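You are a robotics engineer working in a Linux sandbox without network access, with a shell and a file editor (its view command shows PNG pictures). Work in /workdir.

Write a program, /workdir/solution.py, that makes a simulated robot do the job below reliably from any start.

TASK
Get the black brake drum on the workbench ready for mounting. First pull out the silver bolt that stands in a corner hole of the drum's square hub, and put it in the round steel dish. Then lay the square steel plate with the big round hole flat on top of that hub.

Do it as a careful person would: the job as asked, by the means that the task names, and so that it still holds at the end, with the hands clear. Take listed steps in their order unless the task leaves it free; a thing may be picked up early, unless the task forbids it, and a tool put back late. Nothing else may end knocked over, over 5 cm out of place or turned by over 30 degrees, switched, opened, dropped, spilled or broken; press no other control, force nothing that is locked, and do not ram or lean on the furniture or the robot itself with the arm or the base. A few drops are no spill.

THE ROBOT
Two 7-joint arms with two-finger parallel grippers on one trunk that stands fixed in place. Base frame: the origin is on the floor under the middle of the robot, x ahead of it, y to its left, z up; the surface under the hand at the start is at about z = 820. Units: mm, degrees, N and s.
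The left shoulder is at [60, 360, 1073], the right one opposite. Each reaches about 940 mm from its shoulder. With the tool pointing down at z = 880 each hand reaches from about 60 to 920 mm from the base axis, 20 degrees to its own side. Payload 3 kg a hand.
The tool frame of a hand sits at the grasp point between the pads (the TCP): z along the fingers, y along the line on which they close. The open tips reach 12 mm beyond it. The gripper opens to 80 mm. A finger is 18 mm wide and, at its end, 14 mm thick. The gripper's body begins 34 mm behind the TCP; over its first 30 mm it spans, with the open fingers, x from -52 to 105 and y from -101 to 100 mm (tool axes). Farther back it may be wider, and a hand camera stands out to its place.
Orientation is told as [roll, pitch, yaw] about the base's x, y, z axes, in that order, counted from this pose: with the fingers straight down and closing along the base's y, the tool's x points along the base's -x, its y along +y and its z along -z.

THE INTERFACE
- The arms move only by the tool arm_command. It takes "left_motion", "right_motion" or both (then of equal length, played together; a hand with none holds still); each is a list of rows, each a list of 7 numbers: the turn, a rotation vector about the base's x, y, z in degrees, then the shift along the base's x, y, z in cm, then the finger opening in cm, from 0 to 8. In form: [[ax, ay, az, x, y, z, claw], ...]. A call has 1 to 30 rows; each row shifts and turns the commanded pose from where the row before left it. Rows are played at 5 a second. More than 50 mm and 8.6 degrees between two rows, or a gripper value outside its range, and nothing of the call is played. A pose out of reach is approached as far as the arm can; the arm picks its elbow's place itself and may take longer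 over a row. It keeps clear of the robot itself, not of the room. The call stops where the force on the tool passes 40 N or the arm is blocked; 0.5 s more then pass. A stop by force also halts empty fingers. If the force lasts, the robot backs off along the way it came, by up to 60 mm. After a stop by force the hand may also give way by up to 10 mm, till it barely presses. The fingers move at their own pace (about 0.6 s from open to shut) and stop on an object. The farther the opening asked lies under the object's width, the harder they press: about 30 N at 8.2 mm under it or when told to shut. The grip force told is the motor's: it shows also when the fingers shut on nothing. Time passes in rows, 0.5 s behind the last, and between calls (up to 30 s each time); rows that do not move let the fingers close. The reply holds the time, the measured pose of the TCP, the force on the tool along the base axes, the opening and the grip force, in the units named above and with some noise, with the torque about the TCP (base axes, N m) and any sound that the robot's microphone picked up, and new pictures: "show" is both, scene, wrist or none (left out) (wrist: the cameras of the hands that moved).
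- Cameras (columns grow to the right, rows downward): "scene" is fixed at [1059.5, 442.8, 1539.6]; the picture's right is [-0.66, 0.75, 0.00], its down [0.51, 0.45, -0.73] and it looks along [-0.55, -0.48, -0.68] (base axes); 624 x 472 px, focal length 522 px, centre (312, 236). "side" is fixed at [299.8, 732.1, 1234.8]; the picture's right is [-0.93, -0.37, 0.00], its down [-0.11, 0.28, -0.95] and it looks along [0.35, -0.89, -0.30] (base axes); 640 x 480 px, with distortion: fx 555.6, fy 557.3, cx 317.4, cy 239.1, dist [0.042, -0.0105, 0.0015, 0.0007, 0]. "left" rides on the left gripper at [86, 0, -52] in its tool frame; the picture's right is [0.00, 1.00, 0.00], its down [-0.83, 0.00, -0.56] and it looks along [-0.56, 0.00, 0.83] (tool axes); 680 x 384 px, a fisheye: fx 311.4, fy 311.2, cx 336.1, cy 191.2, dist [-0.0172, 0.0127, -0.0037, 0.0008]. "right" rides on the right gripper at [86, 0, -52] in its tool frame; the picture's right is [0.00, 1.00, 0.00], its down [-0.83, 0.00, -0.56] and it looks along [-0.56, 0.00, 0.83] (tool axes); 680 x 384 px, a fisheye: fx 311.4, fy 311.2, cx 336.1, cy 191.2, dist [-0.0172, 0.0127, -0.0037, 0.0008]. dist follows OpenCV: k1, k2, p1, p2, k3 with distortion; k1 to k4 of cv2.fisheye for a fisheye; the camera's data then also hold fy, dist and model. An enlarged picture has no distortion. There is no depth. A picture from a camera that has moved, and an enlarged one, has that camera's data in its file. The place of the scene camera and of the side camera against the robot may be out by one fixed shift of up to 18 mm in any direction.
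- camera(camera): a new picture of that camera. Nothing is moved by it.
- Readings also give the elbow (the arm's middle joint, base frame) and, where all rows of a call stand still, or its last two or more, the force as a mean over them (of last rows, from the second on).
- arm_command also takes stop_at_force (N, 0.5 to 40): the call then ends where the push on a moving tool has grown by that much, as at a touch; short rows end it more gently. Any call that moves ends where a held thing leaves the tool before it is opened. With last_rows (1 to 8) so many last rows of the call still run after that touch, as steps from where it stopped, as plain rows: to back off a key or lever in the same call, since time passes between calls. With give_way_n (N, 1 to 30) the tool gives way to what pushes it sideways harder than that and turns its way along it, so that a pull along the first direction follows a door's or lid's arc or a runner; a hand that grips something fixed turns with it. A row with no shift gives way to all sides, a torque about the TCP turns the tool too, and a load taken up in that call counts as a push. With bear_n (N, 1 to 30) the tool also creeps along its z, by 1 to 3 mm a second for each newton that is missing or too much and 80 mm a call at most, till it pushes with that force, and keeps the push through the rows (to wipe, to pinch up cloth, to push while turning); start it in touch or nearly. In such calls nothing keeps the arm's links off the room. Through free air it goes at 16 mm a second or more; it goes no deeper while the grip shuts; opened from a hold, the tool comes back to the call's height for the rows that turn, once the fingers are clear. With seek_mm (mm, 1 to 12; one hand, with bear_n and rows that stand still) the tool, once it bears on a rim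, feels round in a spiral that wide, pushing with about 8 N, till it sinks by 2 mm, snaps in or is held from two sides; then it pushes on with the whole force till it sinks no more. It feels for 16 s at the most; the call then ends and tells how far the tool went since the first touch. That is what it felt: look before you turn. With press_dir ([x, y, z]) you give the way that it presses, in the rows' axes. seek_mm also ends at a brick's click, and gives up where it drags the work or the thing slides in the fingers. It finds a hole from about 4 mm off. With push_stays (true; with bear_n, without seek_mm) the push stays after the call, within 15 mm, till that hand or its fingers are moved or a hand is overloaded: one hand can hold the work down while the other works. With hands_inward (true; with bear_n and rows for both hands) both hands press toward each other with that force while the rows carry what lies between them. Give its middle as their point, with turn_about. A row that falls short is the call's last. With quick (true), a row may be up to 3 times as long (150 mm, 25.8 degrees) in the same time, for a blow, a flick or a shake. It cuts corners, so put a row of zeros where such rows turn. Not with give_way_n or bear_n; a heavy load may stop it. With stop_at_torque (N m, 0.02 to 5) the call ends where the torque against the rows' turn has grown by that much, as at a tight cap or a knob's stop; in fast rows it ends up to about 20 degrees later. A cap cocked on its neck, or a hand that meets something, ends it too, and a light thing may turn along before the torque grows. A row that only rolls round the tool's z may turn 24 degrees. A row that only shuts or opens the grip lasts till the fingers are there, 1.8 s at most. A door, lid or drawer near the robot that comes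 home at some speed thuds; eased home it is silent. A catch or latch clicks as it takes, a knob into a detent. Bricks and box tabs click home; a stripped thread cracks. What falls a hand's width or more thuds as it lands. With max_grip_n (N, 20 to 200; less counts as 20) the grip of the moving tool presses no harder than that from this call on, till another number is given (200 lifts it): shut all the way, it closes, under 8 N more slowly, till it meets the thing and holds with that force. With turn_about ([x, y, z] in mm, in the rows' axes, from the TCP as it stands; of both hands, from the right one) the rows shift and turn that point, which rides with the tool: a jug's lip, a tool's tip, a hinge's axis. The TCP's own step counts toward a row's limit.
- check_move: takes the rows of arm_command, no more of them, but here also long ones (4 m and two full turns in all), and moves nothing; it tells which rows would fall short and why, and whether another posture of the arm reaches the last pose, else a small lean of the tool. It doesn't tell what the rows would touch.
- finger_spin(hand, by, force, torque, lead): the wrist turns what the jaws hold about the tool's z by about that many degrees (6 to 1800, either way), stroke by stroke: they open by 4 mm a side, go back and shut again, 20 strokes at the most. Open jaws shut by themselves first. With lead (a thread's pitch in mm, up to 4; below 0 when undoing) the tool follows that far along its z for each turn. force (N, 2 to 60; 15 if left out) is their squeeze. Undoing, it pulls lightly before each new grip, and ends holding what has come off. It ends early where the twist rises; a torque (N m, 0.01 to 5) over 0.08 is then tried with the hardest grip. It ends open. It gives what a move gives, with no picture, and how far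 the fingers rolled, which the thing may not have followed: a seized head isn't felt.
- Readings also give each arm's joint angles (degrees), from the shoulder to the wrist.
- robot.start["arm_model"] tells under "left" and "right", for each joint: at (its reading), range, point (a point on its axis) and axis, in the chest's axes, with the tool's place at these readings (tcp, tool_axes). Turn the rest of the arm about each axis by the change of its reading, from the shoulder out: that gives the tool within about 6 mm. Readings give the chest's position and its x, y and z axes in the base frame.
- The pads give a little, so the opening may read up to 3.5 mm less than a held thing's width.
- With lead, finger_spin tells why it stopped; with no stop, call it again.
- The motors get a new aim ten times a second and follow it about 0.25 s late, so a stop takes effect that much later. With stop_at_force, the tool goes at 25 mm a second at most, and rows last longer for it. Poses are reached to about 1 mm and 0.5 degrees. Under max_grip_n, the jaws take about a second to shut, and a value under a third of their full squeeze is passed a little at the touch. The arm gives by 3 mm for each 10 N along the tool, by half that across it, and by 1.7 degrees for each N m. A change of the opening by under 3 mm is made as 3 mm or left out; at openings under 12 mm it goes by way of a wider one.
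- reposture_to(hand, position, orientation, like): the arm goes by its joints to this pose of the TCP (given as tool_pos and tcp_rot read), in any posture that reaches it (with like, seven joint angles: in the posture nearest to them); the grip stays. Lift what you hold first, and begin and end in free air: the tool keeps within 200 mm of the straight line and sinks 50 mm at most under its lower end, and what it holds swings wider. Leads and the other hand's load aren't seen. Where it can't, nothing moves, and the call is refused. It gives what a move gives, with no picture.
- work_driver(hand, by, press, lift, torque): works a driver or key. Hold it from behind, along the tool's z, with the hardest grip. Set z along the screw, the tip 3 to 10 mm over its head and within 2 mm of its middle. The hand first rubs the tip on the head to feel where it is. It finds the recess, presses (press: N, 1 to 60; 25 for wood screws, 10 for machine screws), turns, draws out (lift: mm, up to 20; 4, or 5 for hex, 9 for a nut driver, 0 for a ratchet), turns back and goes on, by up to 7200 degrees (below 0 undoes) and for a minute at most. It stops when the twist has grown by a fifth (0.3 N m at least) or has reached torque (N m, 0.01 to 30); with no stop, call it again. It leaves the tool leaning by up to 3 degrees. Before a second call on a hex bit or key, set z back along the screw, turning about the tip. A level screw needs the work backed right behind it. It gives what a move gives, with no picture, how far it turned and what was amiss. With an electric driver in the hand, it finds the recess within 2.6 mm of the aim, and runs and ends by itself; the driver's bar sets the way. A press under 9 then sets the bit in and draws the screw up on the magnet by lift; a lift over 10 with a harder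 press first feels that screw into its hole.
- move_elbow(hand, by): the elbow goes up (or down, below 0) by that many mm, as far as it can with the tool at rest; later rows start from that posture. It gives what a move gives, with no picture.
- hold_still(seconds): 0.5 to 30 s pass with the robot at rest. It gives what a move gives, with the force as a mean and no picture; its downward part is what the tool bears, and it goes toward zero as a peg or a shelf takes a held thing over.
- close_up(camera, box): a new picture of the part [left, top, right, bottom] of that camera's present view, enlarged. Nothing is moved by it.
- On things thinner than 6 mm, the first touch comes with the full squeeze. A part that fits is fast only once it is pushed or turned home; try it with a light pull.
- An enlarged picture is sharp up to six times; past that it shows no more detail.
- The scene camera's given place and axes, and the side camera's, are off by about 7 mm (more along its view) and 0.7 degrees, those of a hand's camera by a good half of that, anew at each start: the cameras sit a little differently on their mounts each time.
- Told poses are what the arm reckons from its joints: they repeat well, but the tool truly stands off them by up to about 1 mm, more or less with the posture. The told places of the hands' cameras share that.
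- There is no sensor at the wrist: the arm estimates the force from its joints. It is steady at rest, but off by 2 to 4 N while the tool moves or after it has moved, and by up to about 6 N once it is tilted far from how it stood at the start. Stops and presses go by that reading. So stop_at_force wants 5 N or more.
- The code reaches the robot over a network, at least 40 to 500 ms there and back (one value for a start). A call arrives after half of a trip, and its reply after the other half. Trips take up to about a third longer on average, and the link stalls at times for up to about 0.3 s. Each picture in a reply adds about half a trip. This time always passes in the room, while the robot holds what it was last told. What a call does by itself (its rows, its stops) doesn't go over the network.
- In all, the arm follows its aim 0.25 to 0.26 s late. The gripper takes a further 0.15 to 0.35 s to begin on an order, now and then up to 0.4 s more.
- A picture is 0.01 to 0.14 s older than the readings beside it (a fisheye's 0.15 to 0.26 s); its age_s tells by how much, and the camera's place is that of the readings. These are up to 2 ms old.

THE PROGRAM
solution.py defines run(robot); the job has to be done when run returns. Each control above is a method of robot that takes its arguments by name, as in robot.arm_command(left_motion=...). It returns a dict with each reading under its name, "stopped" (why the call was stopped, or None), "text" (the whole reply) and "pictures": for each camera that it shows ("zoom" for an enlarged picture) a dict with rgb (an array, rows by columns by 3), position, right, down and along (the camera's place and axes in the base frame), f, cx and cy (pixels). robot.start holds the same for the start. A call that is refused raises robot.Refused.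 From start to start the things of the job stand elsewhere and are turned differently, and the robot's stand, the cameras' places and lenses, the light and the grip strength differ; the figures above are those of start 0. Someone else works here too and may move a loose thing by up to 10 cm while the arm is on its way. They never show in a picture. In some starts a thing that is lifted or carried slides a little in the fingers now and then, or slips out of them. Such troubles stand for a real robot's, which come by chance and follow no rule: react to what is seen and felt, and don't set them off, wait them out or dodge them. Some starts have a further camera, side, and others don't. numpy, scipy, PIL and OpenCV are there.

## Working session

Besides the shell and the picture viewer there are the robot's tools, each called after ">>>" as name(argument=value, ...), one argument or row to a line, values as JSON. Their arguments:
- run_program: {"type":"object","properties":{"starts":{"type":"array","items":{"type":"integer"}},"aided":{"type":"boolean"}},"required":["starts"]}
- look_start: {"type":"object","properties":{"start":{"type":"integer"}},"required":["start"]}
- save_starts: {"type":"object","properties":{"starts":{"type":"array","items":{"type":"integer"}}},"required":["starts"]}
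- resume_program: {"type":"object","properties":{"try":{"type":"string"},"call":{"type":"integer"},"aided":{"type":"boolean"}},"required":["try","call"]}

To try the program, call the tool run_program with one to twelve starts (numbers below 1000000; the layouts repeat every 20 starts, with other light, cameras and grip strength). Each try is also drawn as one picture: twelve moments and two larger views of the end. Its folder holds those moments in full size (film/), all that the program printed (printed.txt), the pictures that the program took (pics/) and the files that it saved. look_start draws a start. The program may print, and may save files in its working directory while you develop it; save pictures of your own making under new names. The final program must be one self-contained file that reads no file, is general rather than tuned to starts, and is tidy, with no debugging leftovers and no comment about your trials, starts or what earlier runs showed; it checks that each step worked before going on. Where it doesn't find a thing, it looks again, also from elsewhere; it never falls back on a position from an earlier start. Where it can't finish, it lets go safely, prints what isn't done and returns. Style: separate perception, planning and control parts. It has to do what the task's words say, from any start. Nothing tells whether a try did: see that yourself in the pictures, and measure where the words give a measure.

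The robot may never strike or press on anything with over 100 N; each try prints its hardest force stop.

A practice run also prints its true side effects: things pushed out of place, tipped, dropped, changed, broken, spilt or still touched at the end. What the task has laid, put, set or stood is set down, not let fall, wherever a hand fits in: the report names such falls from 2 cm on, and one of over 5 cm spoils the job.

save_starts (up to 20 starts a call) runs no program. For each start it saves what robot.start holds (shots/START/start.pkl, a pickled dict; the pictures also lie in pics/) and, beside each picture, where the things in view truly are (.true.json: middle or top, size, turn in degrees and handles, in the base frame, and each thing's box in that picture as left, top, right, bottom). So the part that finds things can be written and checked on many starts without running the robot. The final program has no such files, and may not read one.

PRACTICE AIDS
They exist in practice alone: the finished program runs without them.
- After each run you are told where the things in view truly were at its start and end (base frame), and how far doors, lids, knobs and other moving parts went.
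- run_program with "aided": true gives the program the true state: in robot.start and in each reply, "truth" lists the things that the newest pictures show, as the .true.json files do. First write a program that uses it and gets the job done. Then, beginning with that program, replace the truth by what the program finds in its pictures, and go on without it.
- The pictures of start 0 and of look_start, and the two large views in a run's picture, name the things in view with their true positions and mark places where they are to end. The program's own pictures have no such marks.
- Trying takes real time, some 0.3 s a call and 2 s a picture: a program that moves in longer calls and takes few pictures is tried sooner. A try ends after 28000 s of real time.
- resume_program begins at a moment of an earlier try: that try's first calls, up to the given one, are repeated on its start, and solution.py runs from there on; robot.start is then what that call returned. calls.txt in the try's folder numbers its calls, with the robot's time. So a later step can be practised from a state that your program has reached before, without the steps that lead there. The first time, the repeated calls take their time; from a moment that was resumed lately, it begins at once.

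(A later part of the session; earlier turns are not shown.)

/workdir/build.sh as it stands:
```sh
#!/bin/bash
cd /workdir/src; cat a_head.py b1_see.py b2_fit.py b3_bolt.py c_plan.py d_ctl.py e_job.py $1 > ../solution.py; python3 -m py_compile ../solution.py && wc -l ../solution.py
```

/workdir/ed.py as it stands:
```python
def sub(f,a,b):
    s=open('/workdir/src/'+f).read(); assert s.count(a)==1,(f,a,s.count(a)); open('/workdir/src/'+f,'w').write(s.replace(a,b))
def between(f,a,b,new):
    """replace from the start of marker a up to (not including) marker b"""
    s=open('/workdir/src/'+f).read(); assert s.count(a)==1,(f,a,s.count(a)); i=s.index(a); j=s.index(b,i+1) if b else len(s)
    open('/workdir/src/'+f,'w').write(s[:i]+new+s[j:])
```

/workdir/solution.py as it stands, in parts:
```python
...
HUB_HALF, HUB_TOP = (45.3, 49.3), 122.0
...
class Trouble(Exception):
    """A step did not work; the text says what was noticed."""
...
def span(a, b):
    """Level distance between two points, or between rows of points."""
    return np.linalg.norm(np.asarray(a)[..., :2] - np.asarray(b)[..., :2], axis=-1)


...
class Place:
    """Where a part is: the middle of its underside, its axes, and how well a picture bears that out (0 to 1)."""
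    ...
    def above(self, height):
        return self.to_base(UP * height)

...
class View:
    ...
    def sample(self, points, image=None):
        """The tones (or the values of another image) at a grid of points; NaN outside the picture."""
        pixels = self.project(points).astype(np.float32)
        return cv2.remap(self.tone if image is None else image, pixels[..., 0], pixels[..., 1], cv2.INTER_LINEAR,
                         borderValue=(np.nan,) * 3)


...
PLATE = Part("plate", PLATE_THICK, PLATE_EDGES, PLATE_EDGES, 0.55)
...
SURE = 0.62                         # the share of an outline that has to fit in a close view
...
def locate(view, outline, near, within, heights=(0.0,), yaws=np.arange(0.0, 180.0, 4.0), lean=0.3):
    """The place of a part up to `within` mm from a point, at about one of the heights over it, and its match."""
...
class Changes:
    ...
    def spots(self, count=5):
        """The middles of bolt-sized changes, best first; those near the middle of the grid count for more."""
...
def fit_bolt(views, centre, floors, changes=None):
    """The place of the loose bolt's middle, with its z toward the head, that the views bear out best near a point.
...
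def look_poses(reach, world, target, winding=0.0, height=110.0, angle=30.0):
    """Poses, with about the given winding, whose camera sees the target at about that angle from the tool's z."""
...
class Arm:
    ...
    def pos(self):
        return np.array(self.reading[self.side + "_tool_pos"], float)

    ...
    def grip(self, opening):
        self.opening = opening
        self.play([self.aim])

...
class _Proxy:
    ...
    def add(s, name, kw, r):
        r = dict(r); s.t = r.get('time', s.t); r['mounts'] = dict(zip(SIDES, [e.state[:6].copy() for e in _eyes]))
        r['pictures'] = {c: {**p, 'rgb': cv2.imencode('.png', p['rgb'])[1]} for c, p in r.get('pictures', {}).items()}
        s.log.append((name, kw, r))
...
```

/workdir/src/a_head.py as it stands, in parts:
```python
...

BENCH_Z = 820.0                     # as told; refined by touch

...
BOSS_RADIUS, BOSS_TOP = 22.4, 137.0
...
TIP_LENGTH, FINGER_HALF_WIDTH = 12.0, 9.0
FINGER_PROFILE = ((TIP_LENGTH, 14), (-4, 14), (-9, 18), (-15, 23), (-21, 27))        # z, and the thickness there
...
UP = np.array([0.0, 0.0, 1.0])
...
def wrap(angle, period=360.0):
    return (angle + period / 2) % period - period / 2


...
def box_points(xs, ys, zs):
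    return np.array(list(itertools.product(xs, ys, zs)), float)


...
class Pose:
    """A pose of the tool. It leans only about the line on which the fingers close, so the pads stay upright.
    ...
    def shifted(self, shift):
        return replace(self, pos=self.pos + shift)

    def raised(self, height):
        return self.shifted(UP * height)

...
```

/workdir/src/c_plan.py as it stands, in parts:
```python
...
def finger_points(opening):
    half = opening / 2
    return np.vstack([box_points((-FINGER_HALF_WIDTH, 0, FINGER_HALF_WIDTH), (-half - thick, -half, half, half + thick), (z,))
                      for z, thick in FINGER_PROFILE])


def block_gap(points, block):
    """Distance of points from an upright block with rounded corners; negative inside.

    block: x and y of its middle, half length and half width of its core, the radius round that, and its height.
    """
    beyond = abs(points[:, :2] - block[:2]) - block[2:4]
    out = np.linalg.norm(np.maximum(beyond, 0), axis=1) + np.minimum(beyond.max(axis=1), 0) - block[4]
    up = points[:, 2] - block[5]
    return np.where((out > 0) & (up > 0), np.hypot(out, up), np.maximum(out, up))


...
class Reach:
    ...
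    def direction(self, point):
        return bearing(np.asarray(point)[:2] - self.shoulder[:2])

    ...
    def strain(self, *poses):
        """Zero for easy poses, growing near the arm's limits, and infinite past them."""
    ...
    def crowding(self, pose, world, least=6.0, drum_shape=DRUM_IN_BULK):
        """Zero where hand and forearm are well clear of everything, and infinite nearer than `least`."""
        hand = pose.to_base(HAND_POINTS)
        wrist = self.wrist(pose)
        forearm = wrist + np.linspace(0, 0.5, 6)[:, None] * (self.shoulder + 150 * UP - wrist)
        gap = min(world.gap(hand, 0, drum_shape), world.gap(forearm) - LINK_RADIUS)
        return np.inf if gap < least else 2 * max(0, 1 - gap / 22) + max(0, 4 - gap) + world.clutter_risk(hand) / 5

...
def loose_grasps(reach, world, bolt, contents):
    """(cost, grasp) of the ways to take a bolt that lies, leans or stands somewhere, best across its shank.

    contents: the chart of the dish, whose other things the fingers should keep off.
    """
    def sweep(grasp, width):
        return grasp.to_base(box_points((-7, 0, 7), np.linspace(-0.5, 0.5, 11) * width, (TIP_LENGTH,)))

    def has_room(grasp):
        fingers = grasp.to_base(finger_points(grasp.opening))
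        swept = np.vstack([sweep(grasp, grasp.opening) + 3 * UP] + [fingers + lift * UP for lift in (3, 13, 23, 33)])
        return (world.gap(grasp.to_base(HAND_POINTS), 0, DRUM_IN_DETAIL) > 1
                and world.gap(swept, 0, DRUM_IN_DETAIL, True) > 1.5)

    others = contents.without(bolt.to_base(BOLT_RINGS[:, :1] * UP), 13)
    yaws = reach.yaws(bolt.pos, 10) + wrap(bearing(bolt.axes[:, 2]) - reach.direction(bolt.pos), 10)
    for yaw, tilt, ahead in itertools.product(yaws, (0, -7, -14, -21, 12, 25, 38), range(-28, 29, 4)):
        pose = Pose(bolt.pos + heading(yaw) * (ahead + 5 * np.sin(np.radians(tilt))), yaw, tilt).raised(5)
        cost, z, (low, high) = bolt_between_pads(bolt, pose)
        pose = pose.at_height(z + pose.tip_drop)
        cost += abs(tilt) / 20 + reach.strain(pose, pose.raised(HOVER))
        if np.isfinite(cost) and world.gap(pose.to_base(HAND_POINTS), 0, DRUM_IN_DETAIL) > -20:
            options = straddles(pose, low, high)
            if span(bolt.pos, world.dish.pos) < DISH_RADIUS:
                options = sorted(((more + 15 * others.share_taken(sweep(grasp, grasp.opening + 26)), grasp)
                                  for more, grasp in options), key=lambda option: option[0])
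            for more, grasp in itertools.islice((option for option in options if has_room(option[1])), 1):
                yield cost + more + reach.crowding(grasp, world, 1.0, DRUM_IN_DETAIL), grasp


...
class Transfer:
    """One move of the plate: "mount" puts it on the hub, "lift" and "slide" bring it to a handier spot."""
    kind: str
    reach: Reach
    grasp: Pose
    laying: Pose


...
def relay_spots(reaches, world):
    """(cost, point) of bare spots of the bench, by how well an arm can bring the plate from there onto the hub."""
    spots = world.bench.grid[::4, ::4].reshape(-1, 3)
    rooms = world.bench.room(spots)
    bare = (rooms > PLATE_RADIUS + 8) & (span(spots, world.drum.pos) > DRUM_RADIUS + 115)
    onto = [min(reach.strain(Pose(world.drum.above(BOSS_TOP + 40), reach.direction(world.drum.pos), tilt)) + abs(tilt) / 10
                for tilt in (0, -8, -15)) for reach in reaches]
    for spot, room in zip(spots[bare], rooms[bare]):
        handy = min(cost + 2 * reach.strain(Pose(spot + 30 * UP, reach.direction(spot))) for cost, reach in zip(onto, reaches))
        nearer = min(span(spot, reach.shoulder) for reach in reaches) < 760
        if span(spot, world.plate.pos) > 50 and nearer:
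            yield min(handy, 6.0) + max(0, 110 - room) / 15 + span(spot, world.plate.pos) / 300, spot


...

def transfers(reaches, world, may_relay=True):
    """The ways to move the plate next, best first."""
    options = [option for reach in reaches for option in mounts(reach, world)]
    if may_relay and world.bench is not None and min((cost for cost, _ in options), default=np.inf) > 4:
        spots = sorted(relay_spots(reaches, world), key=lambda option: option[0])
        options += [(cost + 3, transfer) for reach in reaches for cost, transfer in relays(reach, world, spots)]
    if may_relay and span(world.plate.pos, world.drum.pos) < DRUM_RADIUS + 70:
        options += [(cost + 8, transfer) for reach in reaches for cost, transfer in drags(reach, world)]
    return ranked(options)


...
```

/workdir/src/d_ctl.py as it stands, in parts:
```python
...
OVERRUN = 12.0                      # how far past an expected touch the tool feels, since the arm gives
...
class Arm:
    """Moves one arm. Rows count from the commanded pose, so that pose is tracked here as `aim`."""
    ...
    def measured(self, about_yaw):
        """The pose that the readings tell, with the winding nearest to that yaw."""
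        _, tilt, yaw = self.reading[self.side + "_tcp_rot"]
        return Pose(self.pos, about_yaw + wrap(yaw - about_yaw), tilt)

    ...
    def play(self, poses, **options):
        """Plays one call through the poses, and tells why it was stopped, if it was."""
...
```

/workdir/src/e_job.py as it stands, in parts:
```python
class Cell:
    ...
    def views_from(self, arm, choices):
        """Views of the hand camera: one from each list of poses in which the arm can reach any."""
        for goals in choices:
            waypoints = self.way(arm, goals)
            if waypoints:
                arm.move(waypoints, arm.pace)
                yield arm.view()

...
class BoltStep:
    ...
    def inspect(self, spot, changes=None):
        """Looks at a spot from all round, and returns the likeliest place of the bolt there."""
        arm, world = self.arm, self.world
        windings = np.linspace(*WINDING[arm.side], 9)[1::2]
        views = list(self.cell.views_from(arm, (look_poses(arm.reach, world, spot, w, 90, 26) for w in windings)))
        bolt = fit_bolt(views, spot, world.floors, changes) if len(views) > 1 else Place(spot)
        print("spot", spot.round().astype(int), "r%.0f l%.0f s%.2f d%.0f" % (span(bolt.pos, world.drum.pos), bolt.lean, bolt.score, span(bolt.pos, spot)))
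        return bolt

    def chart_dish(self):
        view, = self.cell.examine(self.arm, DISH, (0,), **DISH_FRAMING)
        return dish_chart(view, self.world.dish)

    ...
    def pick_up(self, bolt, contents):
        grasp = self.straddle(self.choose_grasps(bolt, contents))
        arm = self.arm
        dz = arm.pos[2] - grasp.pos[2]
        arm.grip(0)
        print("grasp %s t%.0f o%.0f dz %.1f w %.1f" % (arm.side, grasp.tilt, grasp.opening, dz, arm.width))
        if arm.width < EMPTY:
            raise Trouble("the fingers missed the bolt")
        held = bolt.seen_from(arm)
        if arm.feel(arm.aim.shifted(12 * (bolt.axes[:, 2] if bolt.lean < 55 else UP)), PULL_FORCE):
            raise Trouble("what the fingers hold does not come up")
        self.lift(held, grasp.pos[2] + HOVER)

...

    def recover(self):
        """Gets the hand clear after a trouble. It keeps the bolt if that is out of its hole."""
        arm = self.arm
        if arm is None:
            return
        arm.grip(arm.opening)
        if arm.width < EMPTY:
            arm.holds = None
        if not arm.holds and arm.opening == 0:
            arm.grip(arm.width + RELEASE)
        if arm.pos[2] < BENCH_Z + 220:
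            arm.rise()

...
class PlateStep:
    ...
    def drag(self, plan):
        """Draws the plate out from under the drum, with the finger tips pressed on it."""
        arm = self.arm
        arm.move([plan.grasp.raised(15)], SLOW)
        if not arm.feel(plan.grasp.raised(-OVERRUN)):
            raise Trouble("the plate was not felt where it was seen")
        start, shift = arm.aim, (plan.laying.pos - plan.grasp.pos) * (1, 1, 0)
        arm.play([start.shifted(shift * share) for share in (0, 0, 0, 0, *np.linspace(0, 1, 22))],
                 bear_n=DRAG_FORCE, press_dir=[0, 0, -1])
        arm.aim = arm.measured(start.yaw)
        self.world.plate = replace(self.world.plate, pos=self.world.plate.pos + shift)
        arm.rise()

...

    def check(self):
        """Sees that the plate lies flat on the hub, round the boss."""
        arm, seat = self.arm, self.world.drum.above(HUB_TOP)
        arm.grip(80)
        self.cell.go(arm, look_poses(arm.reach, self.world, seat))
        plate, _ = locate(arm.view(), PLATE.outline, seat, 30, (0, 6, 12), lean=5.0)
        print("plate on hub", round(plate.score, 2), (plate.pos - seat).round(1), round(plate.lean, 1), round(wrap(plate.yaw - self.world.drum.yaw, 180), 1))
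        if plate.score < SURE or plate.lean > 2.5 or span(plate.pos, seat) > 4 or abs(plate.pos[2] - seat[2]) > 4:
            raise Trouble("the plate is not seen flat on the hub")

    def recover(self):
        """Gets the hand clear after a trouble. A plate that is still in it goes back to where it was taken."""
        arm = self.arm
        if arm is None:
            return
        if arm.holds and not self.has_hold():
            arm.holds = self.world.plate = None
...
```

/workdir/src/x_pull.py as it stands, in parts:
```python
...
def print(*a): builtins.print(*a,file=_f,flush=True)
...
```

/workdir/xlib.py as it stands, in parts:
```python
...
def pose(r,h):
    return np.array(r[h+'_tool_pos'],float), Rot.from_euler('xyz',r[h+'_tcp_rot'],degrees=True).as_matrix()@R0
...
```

View /workdir/runs/023_start20/film.png

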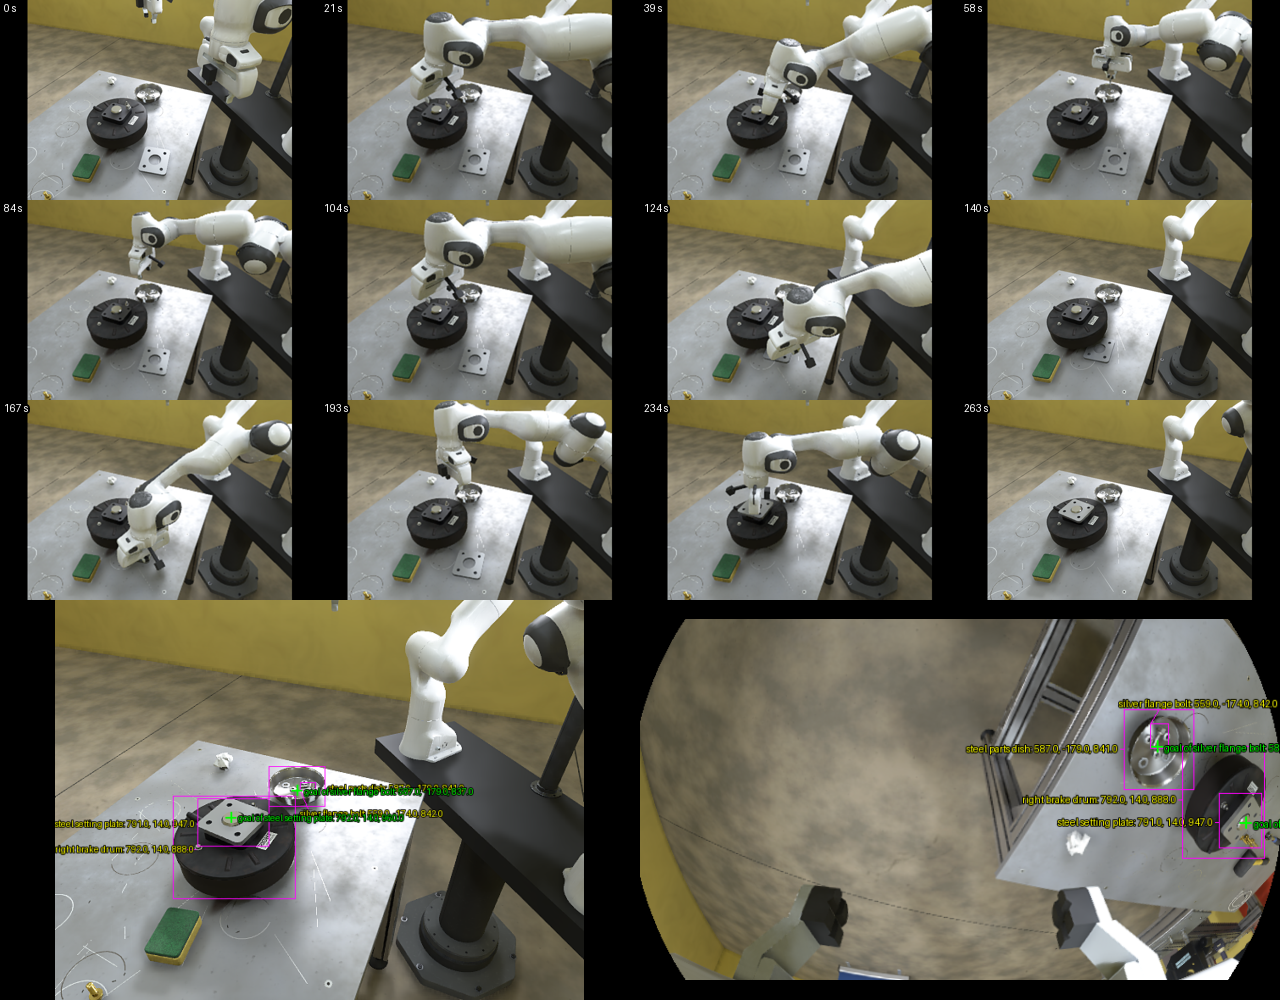

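```bash
cd /workdir; python3 - <<'E'
from ed import *
sub('e_job.py','''        arm.aim = arm.measured(start.yaw)
''','''        arm.play([arm.aim.raised(OVERRUN)])
        arm.aim = arm.measured(start.yaw)
''')
E
cat > src/x_off.py <<'E'

_settle = Arm.settle
_feel = Arm.feel
OFF = np.array([2.5, 2.5, 0])
def settle(s, goal, tolerance=1.0): return _settle(s, goal.shifted(OFF) if s.holds else goal, tolerance)
def feel(s, goal, *a): return _feel(s, goal.shifted(OFF) if s.holds else goal, *a)
Arm.settle, Arm.feel = settle, feel
ATTEMPTS = 2
E
./build.sh "x_resume.py x_off.py x_dev.py"; head -3 runs/023_start20/calls.txt; wc -l runs/023_start20/calls.txt
```

```text
1830 ../solution.py
1 0.2 s check_move
2 3.1 s arm_command
3 3.2 s check_move
143 runs/023_start20/calls.txt
```

>>> resume_program(
  try="023_start20",
  call=98,
  aided=true,
)

```text
start 20: the program ran to its end; ended at 267 s after 47 calls; force stops 0; side effects: none; picture: runs/024_start20/film.png
truly, at the start (base frame, mm): silver flange bolt middle [743.0, 17.0, 939.0], turned -135.0 degrees; steel parts dish middle [587.0, -179.0, 841.0], turned -91.0 degrees; steel setting plate middle [706.0, 215.0, 825.0], turned -34.0 degrees; right brake drum middle [792.0, 14.0, 888.0], turned -135.0 degrees; nut middle [560.0, -197.0, 838.0], turned -56.0 degrees; nut middle [599.0, -181.0, 838.0], turned -26.0 degrees; nut middle [570.0, -153.0, 838.0], turned -86.0 degrees; washer middle [610.0, -212.0, 835.0], turned -96.0 degrees; washer middle [618.0, -154.0, 835.0], turned -96.0 degrees
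truly, at the end (base frame, mm): silver flange bolt middle [559.0, -174.0, 842.0], turned 51.0 degrees; steel parts dish middle [587.0, -179.0, 841.0], turned -91.0 degrees; steel setting plate middle [792.0, 15.0, 947.0], turned -139.0 degrees; right brake drum middle [792.0, 14.0, 888.0], turned -135.0 degrees
[17 212s] mount left 8
[35 245s] tips over boss 1.2 sunk 1.7 w 25.3
[45 262s] plate on hub 0.94 [-1.4  0.1  1.5] 0.2 -3.2
```

```bash
cd /workdir; sed -i 's/OFF = np.array(\[2.5, 2.5, 0\])/OFF = np.array([-5.0, -3.0, 0])/' src/x_off.py; ./build.sh "x_resume.py x_off.py x_dev.py"
```

```text
1830 ../solution.py
```

>>> resume_program(
  try="023_start20",
  call=98,
  aided=true,
)

```text
start 20: the program ran to its end; ended at 266 s after 46 calls; force stops 0; side effects: none; picture: runs/025_start20/film.png
truly, at the start (base frame, mm): silver flange bolt middle [743.0, 17.0, 939.0], turned -135.0 degrees; steel parts dish middle [587.0, -179.0, 841.0], turned -91.0 degrees; steel setting plate middle [706.0, 215.0, 825.0], turned -34.0 degrees; right brake drum middle [792.0, 14.0, 888.0], turned -135.0 degrees; nut middle [560.0, -197.0, 838.0], turned -56.0 degrees; nut middle [599.0, -181.0, 838.0], turned -26.0 degrees; nut middle [570.0, -153.0, 838.0], turned -86.0 degrees; washer middle [610.0, -212.0, 835.0], turned -96.0 degrees; washer middle [618.0, -154.0, 835.0], turned -96.0 degrees
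truly, at the end (base frame, mm): silver flange bolt middle [559.0, -174.0, 842.0], turned 51.0 degrees; steel parts dish middle [587.0, -179.0, 841.0], turned -91.0 degrees; steel setting plate middle [792.0, 15.0, 947.0], turned -138.0 degrees; right brake drum middle [792.0, 14.0, 888.0], turned -135.0 degrees
[17 212s] mount left 8
[35 246s] tips over boss 1.2 sunk 2.0 w 26.4
[44 260s] plate on hub 0.94 [-2.5 -0.1  2.3] 0.2 -3.1
```

```bash
cd /workdir; python3 - <<'E'
from ed import *
import re
s=open('src/e_job.py').read()
s=re.sub(r'\n *print\(("spot"|"blocked"|"grasp|plan\.kind|"tips|"plate on hub").*','',s)
s=s.replace("        dz = arm.pos[2] - grasp.pos[2]\n","")
open('src/e_job.py','w').write(s)
between('e_job.py','''        bolt = fit_bolt(views, spot, world.floors, changes) if''','''    def chart_dish''','''        return fit_bolt(views, spot, world.floors, changes) if len(views) > 1 else Place(spot)

''')
between('e_job.py','''    def check(self):''','''    def recover(self):
        """Gets the hand clear after a trouble. A plate''','''    def check(self):
        """Sees that the plate lies flat on the hub, round the boss. If it is not on the hub, it has to be sought."""
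        arm, world = self.arm, self.world
        seat = world.drum.above(HUB_TOP)
        arm.grip(80)
        on_hub = False
        for view in self.cell.views_from(arm, (look_poses(arm.reach, world, seat, w) for w in (0, 55, -55))):
            plate, _ = locate(view, PLATE.outline, seat, 30, (0, 6, 12), lean=5.0)
            if plate.score > SURE and plate.lean < 2.5 and span(plate.pos, seat) < 5 and plate.pos[2] < seat[2] + 4:
                return
            on_hub = on_hub or plate.score > SURE
        if not on_hub:
            self.mounted, world.plate = False, None
        raise Trouble("the plate is not seen flat on the hub")

''')
E
./build.sh; awk 'length>120{print FILENAME": "FNR": "$0}' src/{a_head,b1_see,b2_fit,b3_bolt,c_plan,d_ctl,e_job}.py; python3 - <<'E'
import re,ast
s=open('/workdir/solution.py').read(); t=ast.parse(s)
names=set()
for n in ast.walk(t):
    if isinstance(n,(ast.FunctionDef,ast.ClassDef)): names.add(n.name)
    if isinstance(n,ast.Name) and isinstance(n.ctx,ast.Store): names.add(n.id)
    if isinstance(n,ast.arg): names.add(n.arg)
    if isinstance(n,ast.alias): names.add(n.asname or n.name)
    if isinstance(n,ast.Attribute) and isinstance(n.ctx,ast.Store): names.add(n.attr)
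print([n for n in names if len(re.findall(r'\b'+n+r'\b',s))<2])
for f in ast.walk(t):
    if isinstance(f,ast.FunctionDef):
        st={n.id for n in ast.walk(f) if isinstance(n,ast.Name) and isinstance(n.ctx,ast.Store)}|{a.arg for a in f.args.args}
        ld={n.id for n in ast.walk(f) if isinstance(n,ast.Name) and isinstance(n.ctx,ast.Load)}
        u=st-ld-{'_','self'}
        if u: print(f.name,u)
E
grep -n "print(" solution.py
```

```text
1783 ../solution.py
src/b2_fit.py: 21:     slope = np.nan_to_num(ndimage.gaussian_filter1d(view.sample(lines), 1.5, axis=1, order=1, mode="nearest")) / stride[:, None]
src/c_plan.py: 22:     return np.vstack([box_points((-FINGER_HALF_WIDTH, 0, FINGER_HALF_WIDTH), (-half - thick, -half, half, half + thick), (z,))
src/c_plan.py: 352:     onto = [min(reach.strain(Pose(world.drum.above(BOSS_TOP + 40), reach.direction(world.drum.pos), tilt)) + abs(tilt) / 10
src/c_plan.py: 355:         handy = min(cost + 2 * reach.strain(Pose(spot + 30 * UP, reach.direction(spot))) for cost, reach in zip(onto, reaches))
src/c_plan.py: 395:             yield cost + reach.crowding(grasp, world, 4.0) + reach.crowding(laying, world), Transfer("drag", reach, grasp, laying)
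src/d_ctl.py: 87:             near = min([self.aim, *poses], key=lambda pose: np.linalg.norm(pose.pos - self.pos) + abs(wrap(pose.yaw - yaw)))
['__add__']
1769:            print(f"Trouble: {trouble}.")
1779:        print(f"Not done: {step.goal}.")
1783:        print(f"The hands are not parked: {trouble}.")
```

```bash
cd /workdir; python3 - <<'E'
from ed import *
sub('b2_fit.py','''    slope = np.nan_to_num(ndimage.gaussian_filter1d(view.sample(lines), 1.5, axis=1, order=1, mode="nearest")) / stride[:, None]
''','''    slope = ndimage.gaussian_filter1d(view.sample(lines), 1.5, axis=1, order=1, mode="nearest")
    slope = np.nan_to_num(slope) / stride[:, None]
''')
between('c_plan.py','''    half = opening / 2
''','''def block_gap''','''    xs, half = (-FINGER_HALF_WIDTH, 0, FINGER_HALF_WIDTH), opening / 2
    return np.vstack([box_points(xs, (-half - thick, -half, half, half + thick), (z,)) for z, thick in FINGER_PROFILE])


''')
between('c_plan.py','''    onto = [min(reach.strain''','''        nearer = min(''','''    over_hub = world.drum.above(BOSS_TOP + 40)
    onto = [min(reach.strain(Pose(over_hub, reach.direction(over_hub), tilt)) + abs(tilt) / 10 for tilt in (0, -8, -15))
            for reach in reaches]
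    for spot, room in zip(spots[bare], rooms[bare]):
        handy = min(cost + 2 * reach.strain(Pose(spot + 30 * UP, reach.direction(spot)))
                    for cost, reach in zip(onto, reaches))
''')
sub('c_plan.py','''            yield cost + reach.crowding(grasp, world, 4.0) + reach.crowding(laying, world), Transfer("drag", reach, grasp, laying)
''','''            cost += reach.crowding(grasp, world, 4.0) + reach.crowding(laying, world)
            yield cost, Transfer("drag", reach, grasp, laying)
''')
sub('d_ctl.py','''            near = min([self.aim, *poses], key=lambda pose: np.linalg.norm(pose.pos - self.pos) + abs(wrap(pose.yaw - yaw)))
''','''            near = min([self.aim, *poses],
                       key=lambda pose: np.linalg.norm(pose.pos - self.pos) + abs(wrap(pose.yaw - yaw)))
''')
sub('c_plan.py','def transfers(reaches, world, may_relay=True):','def transfers(reaches, world):')
sub('c_plan.py','    if may_relay and world.bench is not None','    if world.bench is not None')
sub('c_plan.py','    if may_relay and span(','    if span(')
sub('c_plan.py','''    """One move of the plate: "mount" puts it on the hub, "lift" and "slide" bring it to a handier spot."""''','''    """One move of the plate: "mount" puts it on the hub; "lift", "slide" and "drag" bring it to a handier spot."""''')
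sub('a_head.py','BENCH_Z = 820.0                     # as told; refined by touch','BENCH_Z = 820.0                     # nominal; the hand feels for each surface that it works on')
E
./build.sh; awk 'length>120{print FILENAME": "FNR": "$0}' solution.py; grep -n "may_relay" solution.py; sed -n '/^class BoltStep/,/^class PlateStep/p' solution.py
```

```text
1787 ../solution.py
class BoltStep:
    """Brings the bolt from its hole in the hub into the dish."""
    goal = "the bolt is not in the dish"

    def __init__(self, cell):
        self.cell, self.world = cell, cell.world
        self.lead = self.arm = None     # the arm that is best placed for this step, and the one at work
        self.survey = []            # (pose of the hand or None, view), from while the bolt stood in its hole
        self.loosened = False

    def attempt(self):
        self.cell.seek(DRUM, DISH)
        self.lead = self.lead or min(self.cell.arms, key=lambda arm: max(
            span(arm.reach.shoulder, self.world.drum.pos) + 30, span(arm.reach.shoulder, self.world.dish.pos)))
        if not (self.arm and self.arm.holds):
            lost_at = (self.arm or self.lead).last_held_at
            self.use(self.lead)
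            self.arm.grip(80)
            if self.loosened:
                self.retrieve(lost_at)
            else:
                self.take_from_hub()
        self.lay_in_dish()

    def use(self, arm):
        self.arm = arm
        self.cell.engage(arm)

    def take_from_hub(self):
        scene = self.cell.fixed_view()
        holes = self.cell.filled_holes(self.arm)
        if len(holes) != 1:
            raise Trouble(f"{len(holes)} holes of the hub look filled")
        head = self.world.drum.to_base((*holes[0], BOLT_TOP))
        self.take_survey(scene, head)
        self.pull(head)

    def take_survey(self, scene, head):
        """Keeps pictures of the drum and of the way to the dish, so that a dropped bolt would show as a change."""
        arm, world = self.arm, self.world
        way = world.dish.pos - world.drum.pos
        between = world.drum.pos + way / 2 + 30 * heading(bearing(way))
        views = [(None, scene)]
        for target, winding, height in ((world.drum.above(HUB_TOP), -55, 180), (world.drum.above(HUB_TOP), 55, 180),
                                        (between, 70, 240), (between, -70, 240)):
            pose = self.cell.go(arm, look_poses(arm.reach, world, target, winding, height, 24))
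            views.append((pose, arm.view()))
        world.drum = by_label([view for _, view in views[1:]], world.drum)
        standing = head + box_points((-11, 11), (-11, 11), (2, HUB_TOP - BOLT_TOP))
        self.survey = [(pose, view.without(standing) if pose else view) for pose, view in views]

    def pull(self, head):
        """Draws the bolt out of its hole; `head` is the place of its top."""
        arm, world = self.arm, self.world
        on_drum = world.drum.to_own(head)
        arm.grip(0)
        grasp = self.cell.hover(arm, ranked(bolt_grasps(arm.reach, world, head)),
                                lambda grasp: [grasp.raised(THREAD_START).swung(head, UNSCREW).raised(HOVER)])
        self.cell.confirm(arm, DRUM)
        grasp, head = grasp.shifted(world.drum.to_base(on_drum) - head), world.drum.to_base(on_drum)

        touch = touch_pose(grasp, head)
        arm.move([touch.raised(25)], SLOW)
        touched = arm.feel(touch.raised(-OVERRUN))
        standing = arm.pos[2] - touch.pos[2]
        if not touched or not has_stayed(arm.view(), DRUM.rough_outline, world.drum):
            raise Trouble("the bolt's head was not felt where it was seen")
        arm.move([grasp.raised(standing + BOLT_HEAD + 3)], SLOW)
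        arm.grip(BOLT_OPENING)
        if arm.feel(grasp.raised(standing)):
            raise Trouble("the fingers met something beside the bolt")
        arm.settle(grasp.raised(standing))
        arm.grip(0)
        if not 11 < arm.width < 18.5:
            raise Trouble(f"the fingers shut to {arm.width:.0f} mm, not on the bolt's head")
        bolt = Place(head + (standing - BOLT_LENGTH / 2) * UP).seen_from(arm)
        self.loosened = True
        self.unscrew(grasp, head)
        self.lift(bolt, grasp.pos[2] + HOVER)

    def unscrew(self, grasp, head):
        """Draws the bolt up with a light pull, turning it anticlockwise where its thread catches."""
        def stage(lift, twist):
            return grasp.raised(lift).swung(head, twist)

        arm = self.arm
        caught = arm.feel(stage(THREAD_START + 6, UNSCREW * 2 / 3), PULL_FORCE, 1.0)
        while caught and arm.aim.yaw < grasp.yaw + UNSCREW - 1:
            twist = min(arm.aim.yaw - grasp.yaw + 20, UNSCREW)
            arm.move([stage(arm.aim.pos[2] - grasp.pos[2], twist)], SLOW)
            caught = arm.feel(stage(THREAD_START + 6, twist), PULL_FORCE, 1.0)
        if caught or arm.feel(arm.aim.at_height(grasp.pos[2] + 28), PULL_FORCE):
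            raise Trouble("the bolt is still caught in its hole")

    def lift(self, bolt, z):
        self.arm.holds = bolt
        self.arm.move([self.arm.aim.at_height(z)], SLOW)
        self.check_hold()

    def check_hold(self):
        if self.arm.width < EMPTY:
            raise Trouble("the bolt has slipped out")

    def retrieve(self, lost_at):
        """Finds the bolt after it has left the hand, and takes it up again."""
        arm, world = self.arm, self.world
        contents = self.chart_dish()
        heads = [world.drum.to_base((*hole, BOLT_TOP)) for hole in self.cell.filled_holes(arm)]
        changes = Changes.between(self.repeat_survey(), world.relief(lost_at))
        for spot in [*(head - 12 * UP for head in heads), *changes.spots()]:
            bolt = self.inspect(spot, changes)
            for head in heads:
                if np.linalg.norm(bolt.above(BOLT_LENGTH / 2) - head) < 5 and bolt.lean < 25:
                    return self.pull(head)
            if bolt.score > BOLT_SURE:
                return self.pick_up(bolt, contents)
        raise Trouble("the dropped bolt is nowhere to be seen")

    def repeat_survey(self):
        """Takes the pictures of the survey once more; returns pairs of the earlier and the new view."""
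        pairs = []
        for pose, before in self.survey[::-1]:
            if pose:
                self.cell.go(self.arm, [pose])
            pairs.append((before, self.arm.view() if pose else self.cell.fixed_view()))
        return pairs

    def inspect(self, spot, changes=None):
        """Looks at a spot from all round, and returns the likeliest place of the bolt there."""
        arm, world = self.arm, self.world
        windings = np.linspace(*WINDING[arm.side], 9)[1::2]
        views = list(self.cell.views_from(arm, (look_poses(arm.reach, world, spot, w, 90, 26) for w in windings)))
        return fit_bolt(views, spot, world.floors, changes) if len(views) > 1 else Place(spot)

    def chart_dish(self):
        view, = self.cell.examine(self.arm, DISH, (0,), **DISH_FRAMING)
        return dish_chart(view, self.world.dish)

    def choose_grasps(self, bolt, contents):
        """Grasps of the loose bolt, best first, by the arm at work, or else by the other one, which then takes over."""
        for arm in sorted(self.cell.arms, key=lambda arm: arm is not self.arm):
            grasps = ranked(loose_grasps(arm.reach, self.world, bolt, contents))
            if grasps:
                self.use(arm)
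            if self.cell.way(arm, [grasp.raised(HOVER) for grasp in grasps], lambda above: [above.raised(-HOVER)]):
                return grasps
        raise Trouble("neither hand can get at the dropped bolt")

    def straddle(self, grasps):
        """Brings the open fingers down beside the loose bolt; where something is in their way, it tries elsewhere."""
        arm = self.arm
        for tries_left in range(4)[::-1]:
            grasp = self.cell.hover(arm, grasps)
            arm.grip(grasp.opening)
            if arm.feel(grasp.raised(-2)):
                arm.play([arm.aim.raised(1.5)])
            grasps = [other for other in grasps
                      if span(other.pos, grasp.pos) > 8 or abs(wrap(other.yaw - grasp.yaw, 180)) > 40]
            if arm.pos[2] < grasp.pos[2] + 5 or not (grasps and tries_left):
                return grasp
            arm.rise()

    def pick_up(self, bolt, contents):
        grasp = self.straddle(self.choose_grasps(bolt, contents))
        arm = self.arm
        arm.grip(0)
        if arm.width < EMPTY:
            raise Trouble("the fingers missed the bolt")
        held = bolt.seen_from(arm)
        if arm.feel(arm.aim.shifted(12 * (bolt.axes[:, 2] if bolt.lean < 55 else UP)), PULL_FORCE):
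            raise Trouble("what the fingers hold does not come up")
        self.lift(held, grasp.pos[2] + HOVER)

    def lay_in_dish(self):
        arm, world = self.arm, self.world
        contents = self.chart_dish()
        laying = self.cell.hover(arm, bolt_layings(arm.reach, world, arm.holds, arm.width + RELEASE, contents))
        laying = laying.shifted(self.cell.confirm(arm, DISH))
        arm.feel(laying.raised(-4))
        self.check_hold()
        if arm.pos[2] > laying.pos[2] + 14 or not has_stayed(arm.view(), DISH.outline, world.dish):
            raise Trouble("the bolt did not get down into the dish")
        laid_at = np.append(arm.holds.carried_by(arm).pos[:2], BENCH_Z + DISH_FLOOR + FLANGE_RADIUS)
        self.let_go()
        arm.grip(80)
        bolt = self.inspect(laid_at)
        if bolt.score < BOLT_SURE or span(bolt.pos, world.dish.pos) > DISH_FLOOR_RADIUS:
            raise Trouble("the bolt does not show where it was laid in the dish")

    def let_go(self):
        self.arm.holds = None
        self.arm.grip(self.arm.width + RELEASE)
        self.arm.rise()

    def recover(self):
        """Gets the hand clear after a trouble. It keeps the bolt if that is out of its hole."""
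        arm = self.arm
        if arm is None:
            return
        arm.grip(arm.opening)
        if arm.width < EMPTY:
            arm.holds = None
        if not arm.holds and arm.opening == 0:
            arm.grip(arm.width + RELEASE)
        if arm.pos[2] < BENCH_Z + 220:
            arm.rise()

    def give_up(self):
        """Sets a bolt that is still in the hand down on the bench, in front of the drum."""
        arm = self.arm
        if arm and arm.holds:
            self.cell.hover(arm, bench_layings(arm.reach, self.world))
            if arm.feel(arm.aim.at_height(BENCH_Z)):
                self.let_go()


class PlateStep:
```

>>> run_program(
  starts=[60,61,62,63,64,65,66,67,68,69],
)

```text
start 60: the program ran to its end; ended at 214 s after 117 calls; force stops 1, the hardest at 40 N; side effects: none; picture: runs/026_start60/film.png
truly, at the start (base frame, mm): silver flange bolt middle [743.0, 17.0, 939.0], turned -135.0 degrees; steel parts dish middle [587.0, -179.0, 841.0], turned -91.0 degrees; steel setting plate middle [706.0, 215.0, 825.0], turned -34.0 degrees; right brake drum middle [792.0, 14.0, 888.0], turned -135.0 degrees; nut middle [599.0, -181.0, 838.0], turned -26.0 degrees; washer middle [610.0, -212.0, 835.0], turned -96.0 degrees; nut middle [560.0, -197.0, 838.0], turned -56.0 degrees; nut middle [570.0, -153.0, 838.0], turned -86.0 degrees; washer middle [618.0, -154.0, 835.0], turned -96.0 degrees
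truly, at the end (base frame, mm): silver flange bolt middle [596.0, -223.0, 842.0], turned 71.0 degrees; steel parts dish middle [587.0, -180.0, 841.0], turned -91.0 degrees; steel setting plate middle [792.0, 13.0, 947.0], turned -141.0 degrees; right brake drum middle [792.0, 14.0, 888.0], turned -135.0 degrees

start 61: the program ran to its end; ended at 247 s after 116 calls; force stops 0; side effects: none; picture: runs/026_start61/film.png
truly, at the start (base frame, mm): silver flange bolt middle [750.0, -296.0, 939.0], turned 159.0 degrees; steel parts dish middle [438.0, -69.0, 841.0], turned 86.0 degrees; steel setting plate middle [697.0, 173.0, 825.0], turned -58.0 degrees; right brake drum middle [767.0, -342.0, 888.0], turned 159.0 degrees; washer middle [417.0, -36.0, 835.0], turned 81.0 degrees; nut middle [427.0, -67.0, 838.0], turned 151.0 degrees; washer middle [406.0, -93.0, 835.0], turned 81.0 degrees; nut middle [466.0, -53.0, 838.0], turned 121.0 degrees; nut middle [454.0, -97.0, 838.0], turned 91.0 degrees
truly, at the end (base frame, mm): silver flange bolt middle [476.0, -95.0, 842.0], turned -152.0 degrees; steel parts dish middle [440.0, -70.0, 841.0], turned 86.0 degrees; steel setting plate middle [769.0, -340.0, 947.0], turned -12.0 degrees; right brake drum middle [767.0, -341.0, 888.0], turned 159.0 degrees

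start 62: the program ran to its end; ended at 207 s after 116 calls; force stops 0; side effects: none; picture: runs/026_start62/film.png
truly, at the start (base frame, mm): silver flange bolt middle [708.0, -89.0, 939.0], turned -135.0 degrees; steel parts dish middle [504.0, -182.0, 841.0], turned -162.0 degrees; steel setting plate middle [663.0, 197.0, 825.0], turned 66.0 degrees; right brake drum middle [757.0, -92.0, 888.0], turned -135.0 degrees; washer middle [481.0, -214.0, 835.0], turned -167.0 degrees; nut middle [507.0, -193.0, 838.0], turned -97.0 degrees; washer middle [538.0, -203.0, 835.0], turned -167.0 degrees; nut middle [479.0, -162.0, 838.0], turned -127.0 degrees; nut middle [524.0, -157.0, 838.0], turned -157.0 degrees
truly, at the end (base frame, mm): silver flange bolt middle [518.0, -137.0, 842.0], turned 88.0 degrees; steel parts dish middle [504.0, -182.0, 841.0], turned -162.0 degrees; steel setting plate middle [757.0, -91.0, 947.0], turned 48.0 degrees; right brake drum middle [757.0, -92.0, 888.0], turned -135.0 degrees

start 63: the program ran to its end; ended at 357 s after 171 calls; force stops 1, the hardest at 40 N; side effects: none; picture: runs/026_start63/film.png
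truly, at the start (base frame, mm): silver flange bolt middle [725.0, 99.0, 939.0], turned 41.0 degrees; steel parts dish middle [610.0, -292.0, 841.0], turned 102.0 degrees; steel setting plate middle [892.0, 365.0, 825.0], turned -91.0 degrees; right brake drum middle [676.0, 105.0, 888.0], turned 41.0 degrees; nut middle [633.0, -269.0, 838.0], turned 137.0 degrees; washer middle [581.0, -265.0, 835.0], turned 97.0 degrees; nut middle [598.0, -293.0, 838.0], turned 167.0 degrees; nut middle [633.0, -314.0, 838.0], turned 107.0 degrees; washer middle [586.0, -323.0, 835.0], turned 97.0 degrees; crumpled paper ball middle [742.0, -461.0, 846.0], turned -135.0 degrees
truly, at the end (base frame, mm): silver flange bolt middle [639.0, -290.0, 842.0], turned 79.0 degrees; steel parts dish middle [610.0, -292.0, 841.0], turned 102.0 degrees; steel setting plate middle [676.0, 105.0, 947.0], turned 39.0 degrees; right brake drum middle [676.0, 105.0, 888.0], turned 41.0 degrees
Trouble: the right arm was stopped (stopped in row 16 (right hand): the held thing left the tool; the commanded pose is now the measured one).

start 64: the program ran to its end; ended at 723 s after 414 calls; force stops 1, the hardest at 40 N; side effects: nut tipped; nut tipped; setting plate on the floor; washer was pushed out of place; dish was pushed out of place; setting plate was dropped, not set down; picture: runs/026_start64/film.png
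truly, at the start (base frame, mm): silver flange bolt middle [710.0, -152.0, 939.0], turned -50.0 degrees; steel parts dish middle [394.0, -18.0, 841.0], turned 133.0 degrees; steel setting plate middle [897.0, 306.0, 825.0], turned -118.0 degrees; right brake drum middle [718.0, -104.0, 888.0], turned -50.0 degrees; washer middle [389.0, -57.0, 835.0], turned 128.0 degrees; nut middle [425.0, -25.0, 838.0], turned 138.0 degrees; nut middle [384.0, -25.0, 838.0], turned -162.0 degrees
truly, at the end (base frame, mm): silver flange bolt middle [391.0, 26.0, 842.0], turned 40.0 degrees; steel parts dish middle [421.0, -4.0, 841.0], turned 167.0 degrees; steel setting plate middle [209.0, 517.0, 5.0], turned 171.0 degrees; right brake drum middle [718.0, -104.0, 888.0], turned -50.0 degrees
Trouble: the plate is not seen flat on the hub.
Trouble: the plate is nowhere to be seen.
Trouble: the plate is nowhere to be seen.
Trouble: the plate is nowhere to be seen.
Trouble: the plate is nowhere to be seen.
Trouble: the plate is nowhere to be seen.
Trouble: the plate is nowhere to be seen.
Trouble: the plate is nowhere to be seen.
Not done: the plate does not lie flat on the hub.

start 65: the program did not end by itself; ended at 130 s after 72 calls; force stops 0; side effects: none; picture: runs/026_start65/film.png
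truly, at the start (base frame, mm): silver flange bolt middle [711.0, -111.0, 939.0], turned -138.0 degrees; steel parts dish middle [532.0, 21.0, 841.0], turned 123.0 degrees; steel setting plate middle [842.0, 377.0, 825.0], turned 160.0 degrees; right brake drum middle [759.0, -116.0, 888.0], turned -137.0 degrees; washer middle [520.0, -17.0, 835.0], turned 118.0 degrees; nut middle [561.0, 9.0, 838.0], turned 128.0 degrees; nut middle [521.0, 16.0, 838.0], turned -172.0 degrees; nut middle [544.0, 51.0, 838.0], turned 158.0 degrees; washer middle [495.0, 35.0, 835.0], turned 118.0 degrees
truly, at the end (base frame, mm): silver flange bolt middle [534.0, 68.0, 842.0], turned 105.0 degrees; steel parts dish middle [532.0, 21.0, 841.0], turned 123.0 degrees; steel setting plate middle [842.0, 377.0, 825.0], turned 160.0 degrees; right brake drum middle [759.0, -116.0, 888.0], turned -137.0 degrees

start 66: the program did not end by itself; ended at 136 s after 70 calls; force stops 1, the hardest at 40 N; side effects: none; picture: runs/026_start66/film.png
truly, at the start (base frame, mm): silver flange bolt middle [669.0, 321.0, 939.0], turned 1.0 degrees; steel parts dish middle [552.0, 111.0, 841.0], turned -149.0 degrees; steel setting plate middle [367.0, 502.0, 825.0], turned 23.0 degrees; right brake drum middle [636.0, 357.0, 888.0], turned 1.0 degrees; washer middle [537.0, 74.0, 835.0], turned -154.0 degrees; nut middle [523.0, 124.0, 838.0], turned -114.0 degrees; nut middle [557.0, 100.0, 838.0], turned -84.0 degrees; nut middle [566.0, 140.0, 838.0], turned -144.0 degrees; washer middle [590.0, 98.0, 835.0], turned -154.0 degrees; sponge middle [560.0, 630.0, 836.0]; crumpled paper ball middle [801.0, 98.0, 846.0], turned -90.0 degrees
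truly, at the end (base frame, mm): silver flange bolt middle [555.0, 156.0, 842.0], turned 158.0 degrees; steel parts dish middle [552.0, 111.0, 841.0], turned -149.0 degrees; steel setting plate middle [367.0, 502.0, 825.0], turned 23.0 degrees; right brake drum middle [636.0, 357.0, 888.0], turned 1.0 degrees

start 67: the program ran to its end; ended at 241 s after 112 calls; force stops 0; side effects: none; picture: runs/026_start67/film.png
truly, at the start (base frame, mm): silver flange bolt middle [773.0, -121.0, 939.0], turned 134.0 degrees; steel parts dish middle [406.0, -182.0, 841.0], turned 83.0 degrees; steel setting plate middle [632.0, 107.0, 825.0], turned 38.0 degrees; right brake drum middle [770.0, -170.0, 888.0], turned 135.0 degrees; nut middle [420.0, -211.0, 838.0], turned 88.0 degrees; nut middle [435.0, -168.0, 838.0], turned 118.0 degrees; nut middle [394.0, -180.0, 838.0], turned 148.0 degrees; washer middle [373.0, -204.0, 835.0], turned 78.0 degrees; washer middle [387.0, -148.0, 835.0], turned 78.0 degrees
truly, at the end (base frame, mm): silver flange bolt middle [444.0, -213.0, 842.0], turned -70.0 degrees; steel parts dish middle [406.0, -182.0, 841.0], turned 83.0 degrees; steel setting plate middle [771.0, -171.0, 947.0], turned -49.0 degrees; right brake drum middle [770.0, -170.0, 888.0], turned 135.0 degrees

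start 68: the program did not end by itself; ended at 111 s after 70 calls; force stops 0; side effects: none; picture: runs/026_start68/film.png
truly, at the start (base frame, mm): silver flange bolt middle [794.0, -101.0, 939.0], turned -46.0 degrees; steel parts dish middle [482.0, -92.0, 841.0], turned 175.0 degrees; steel setting plate middle [928.0, 474.0, 825.0], turned -143.0 degrees; right brake drum middle [798.0, -52.0, 888.0], turned -45.0 degrees; washer middle [505.0, -124.0, 835.0], turned 170.0 degrees; nut middle [480.0, -104.0, 838.0], turned -120.0 degrees; washer middle [448.0, -112.0, 835.0], turned 170.0 degrees; nut middle [510.0, -76.0, 838.0], turned -180.0 degrees; nut middle [467.0, -64.0, 838.0], turned -150.0 degrees
truly, at the end (base frame, mm): silver flange bolt middle [479.0, -46.0, 842.0], turned -49.0 degrees; steel parts dish middle [482.0, -92.0, 841.0], turned 175.0 degrees; steel setting plate middle [928.0, 474.0, 825.0], turned -143.0 degrees; right brake drum middle [798.0, -52.0, 888.0], turned -45.0 degrees

start 69: the program ran to its end; ended at 209 s after 112 calls; force stops 0; side effects: none; picture: runs/026_start69/film.png
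truly, at the start (base frame, mm): silver flange bolt middle [662.0, -101.0, 939.0], turned -152.0 degrees; steel parts dish middle [357.0, -103.0, 841.0], turned -92.0 degrees; steel setting plate middle [336.0, 136.0, 825.0], turned 94.0 degrees; right brake drum middle [708.0, -118.0, 888.0], turned -152.0 degrees; sponge middle [560.0, 180.0, 836.0]; washer middle [379.0, -136.0, 835.0], turned -97.0 degrees; yellow flange bolt middle [612.0, 315.0, 840.0], turned 21.0 degrees; crumpled paper ball middle [801.0, -352.0, 846.0], turned -90.0 degrees; nut middle [369.0, -105.0, 838.0], turned -27.0 degrees; yellow flange bolt middle [600.0, 350.0, 840.0], turned -16.0 degrees; nut middle [330.0, -120.0, 838.0], turned -57.0 degrees; washer middle [388.0, -79.0, 835.0], turned -97.0 degrees; yellow flange bolt middle [612.0, 385.0, 840.0], turned -53.0 degrees
truly, at the end (base frame, mm): silver flange bolt middle [310.0, -111.0, 842.0], turned -62.0 degrees; steel parts dish middle [357.0, -103.0, 841.0], turned -92.0 degrees; steel setting plate middle [709.0, -118.0, 947.0], turned 36.0 degrees; right brake drum middle [708.0, -118.0, 888.0], turned -152.0 degrees
```

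```bash
cd /workdir; for s in 65 66 68; do ls runs/026_start$s | tr '\n' ' '; echo; cat runs/026_start$s/printed.txt | tail -5; tail -4 runs/026_start$s/calls.txt; ls -l --time-style=full-iso runs/026_start$s/pics | tail -2; done; free -m; cat /sys/fs/cgroup/memory.max 2>/dev/null; ls -l --time-style=full-iso runs/026_start6*/film.png
```

```text
calls.txt film film.png pics printed.txt solution.py 
69 120.1 s arm_command
70 125.1 s arm_command
71 125.2 s camera
72 130.2 s camera
-rw-r--r-- 1 agent agent    197 1970-01-01 00:00:00.000000000 +0000 090_scene.json
-rw-r--r-- 1 agent agent 376927 1970-01-01 00:00:00.000000000 +0000 090_scene.png
calls.txt film film.png pics printed.txt solution.py 
67 120.7 s check_move
68 125.0 s arm_command
69 125.2 s camera
70 135.3 s camera
-rw-r--r-- 1 agent agent    195 1970-01-01 00:00:00.000000000 +0000 086_scene.json
-rw-r--r-- 1 agent agent 408454 1970-01-01 00:00:00.000000000 +0000 086_scene.png
calls.txt film film.png pics printed.txt solution.py 
67 101.5 s check_move
68 106.3 s arm_command
69 111.2 s arm_command
70 111.2 s camera
-rw-r--r-- 1 agent agent    196 1970-01-01 00:00:00.000000000 +0000 086_scene.json
-rw-r--r-- 1 agent agent 460722 1970-01-01 00:00:00.000000000 +0000 086_scene.png
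               total        used        free      shared  buff/cache   available
Mem:            3984         386        3349          13         474        3598
Swap:              0           0           0
-rw-r--r-- 1 agent agent 1370265 1970-01-01 00:00:00.000000000 +0000 runs/026_start60/film.png
-rw-r--r-- 1 agent agent 1368780 1970-01-01 00:00:00.000000000 +0000 runs/026_start61/film.png
-rw-r--r-- 1 agent agent 1299070 1970-01-01 00:00:00.000000000 +0000 runs/026_start62/film.png
-rw-r--r-- 1 agent agent 1371318 1970-01-01 00:00:00.000000000 +0000 runs/026_start63/film.png
-rw-r--r-- 1 agent agent 1364797 1970-01-01 00:00:00.000000000 +0000 runs/026_start64/film.png
-rw-r--r-- 1 agent agent 1311036 1970-01-01 00:00:00.000000000 +0000 runs/026_start65/film.png
-rw-r--r-- 1 agent agent 1279819 1970-01-01 00:00:00.000000000 +0000 runs/026_start66/film.png
-rw-r--r-- 1 agent agent 1350122 1970-01-01 00:00:00.000000000 +0000 runs/026_start67/film.png
-rw-r--r-- 1 agent agent 1425633 1970-01-01 00:00:00.000000000 +0000 runs/026_start68/film.png
-rw-r--r-- 1 agent agent 1472530 1970-01-01 00:00:00.000000000 +0000 runs/026_start69/film.png
```

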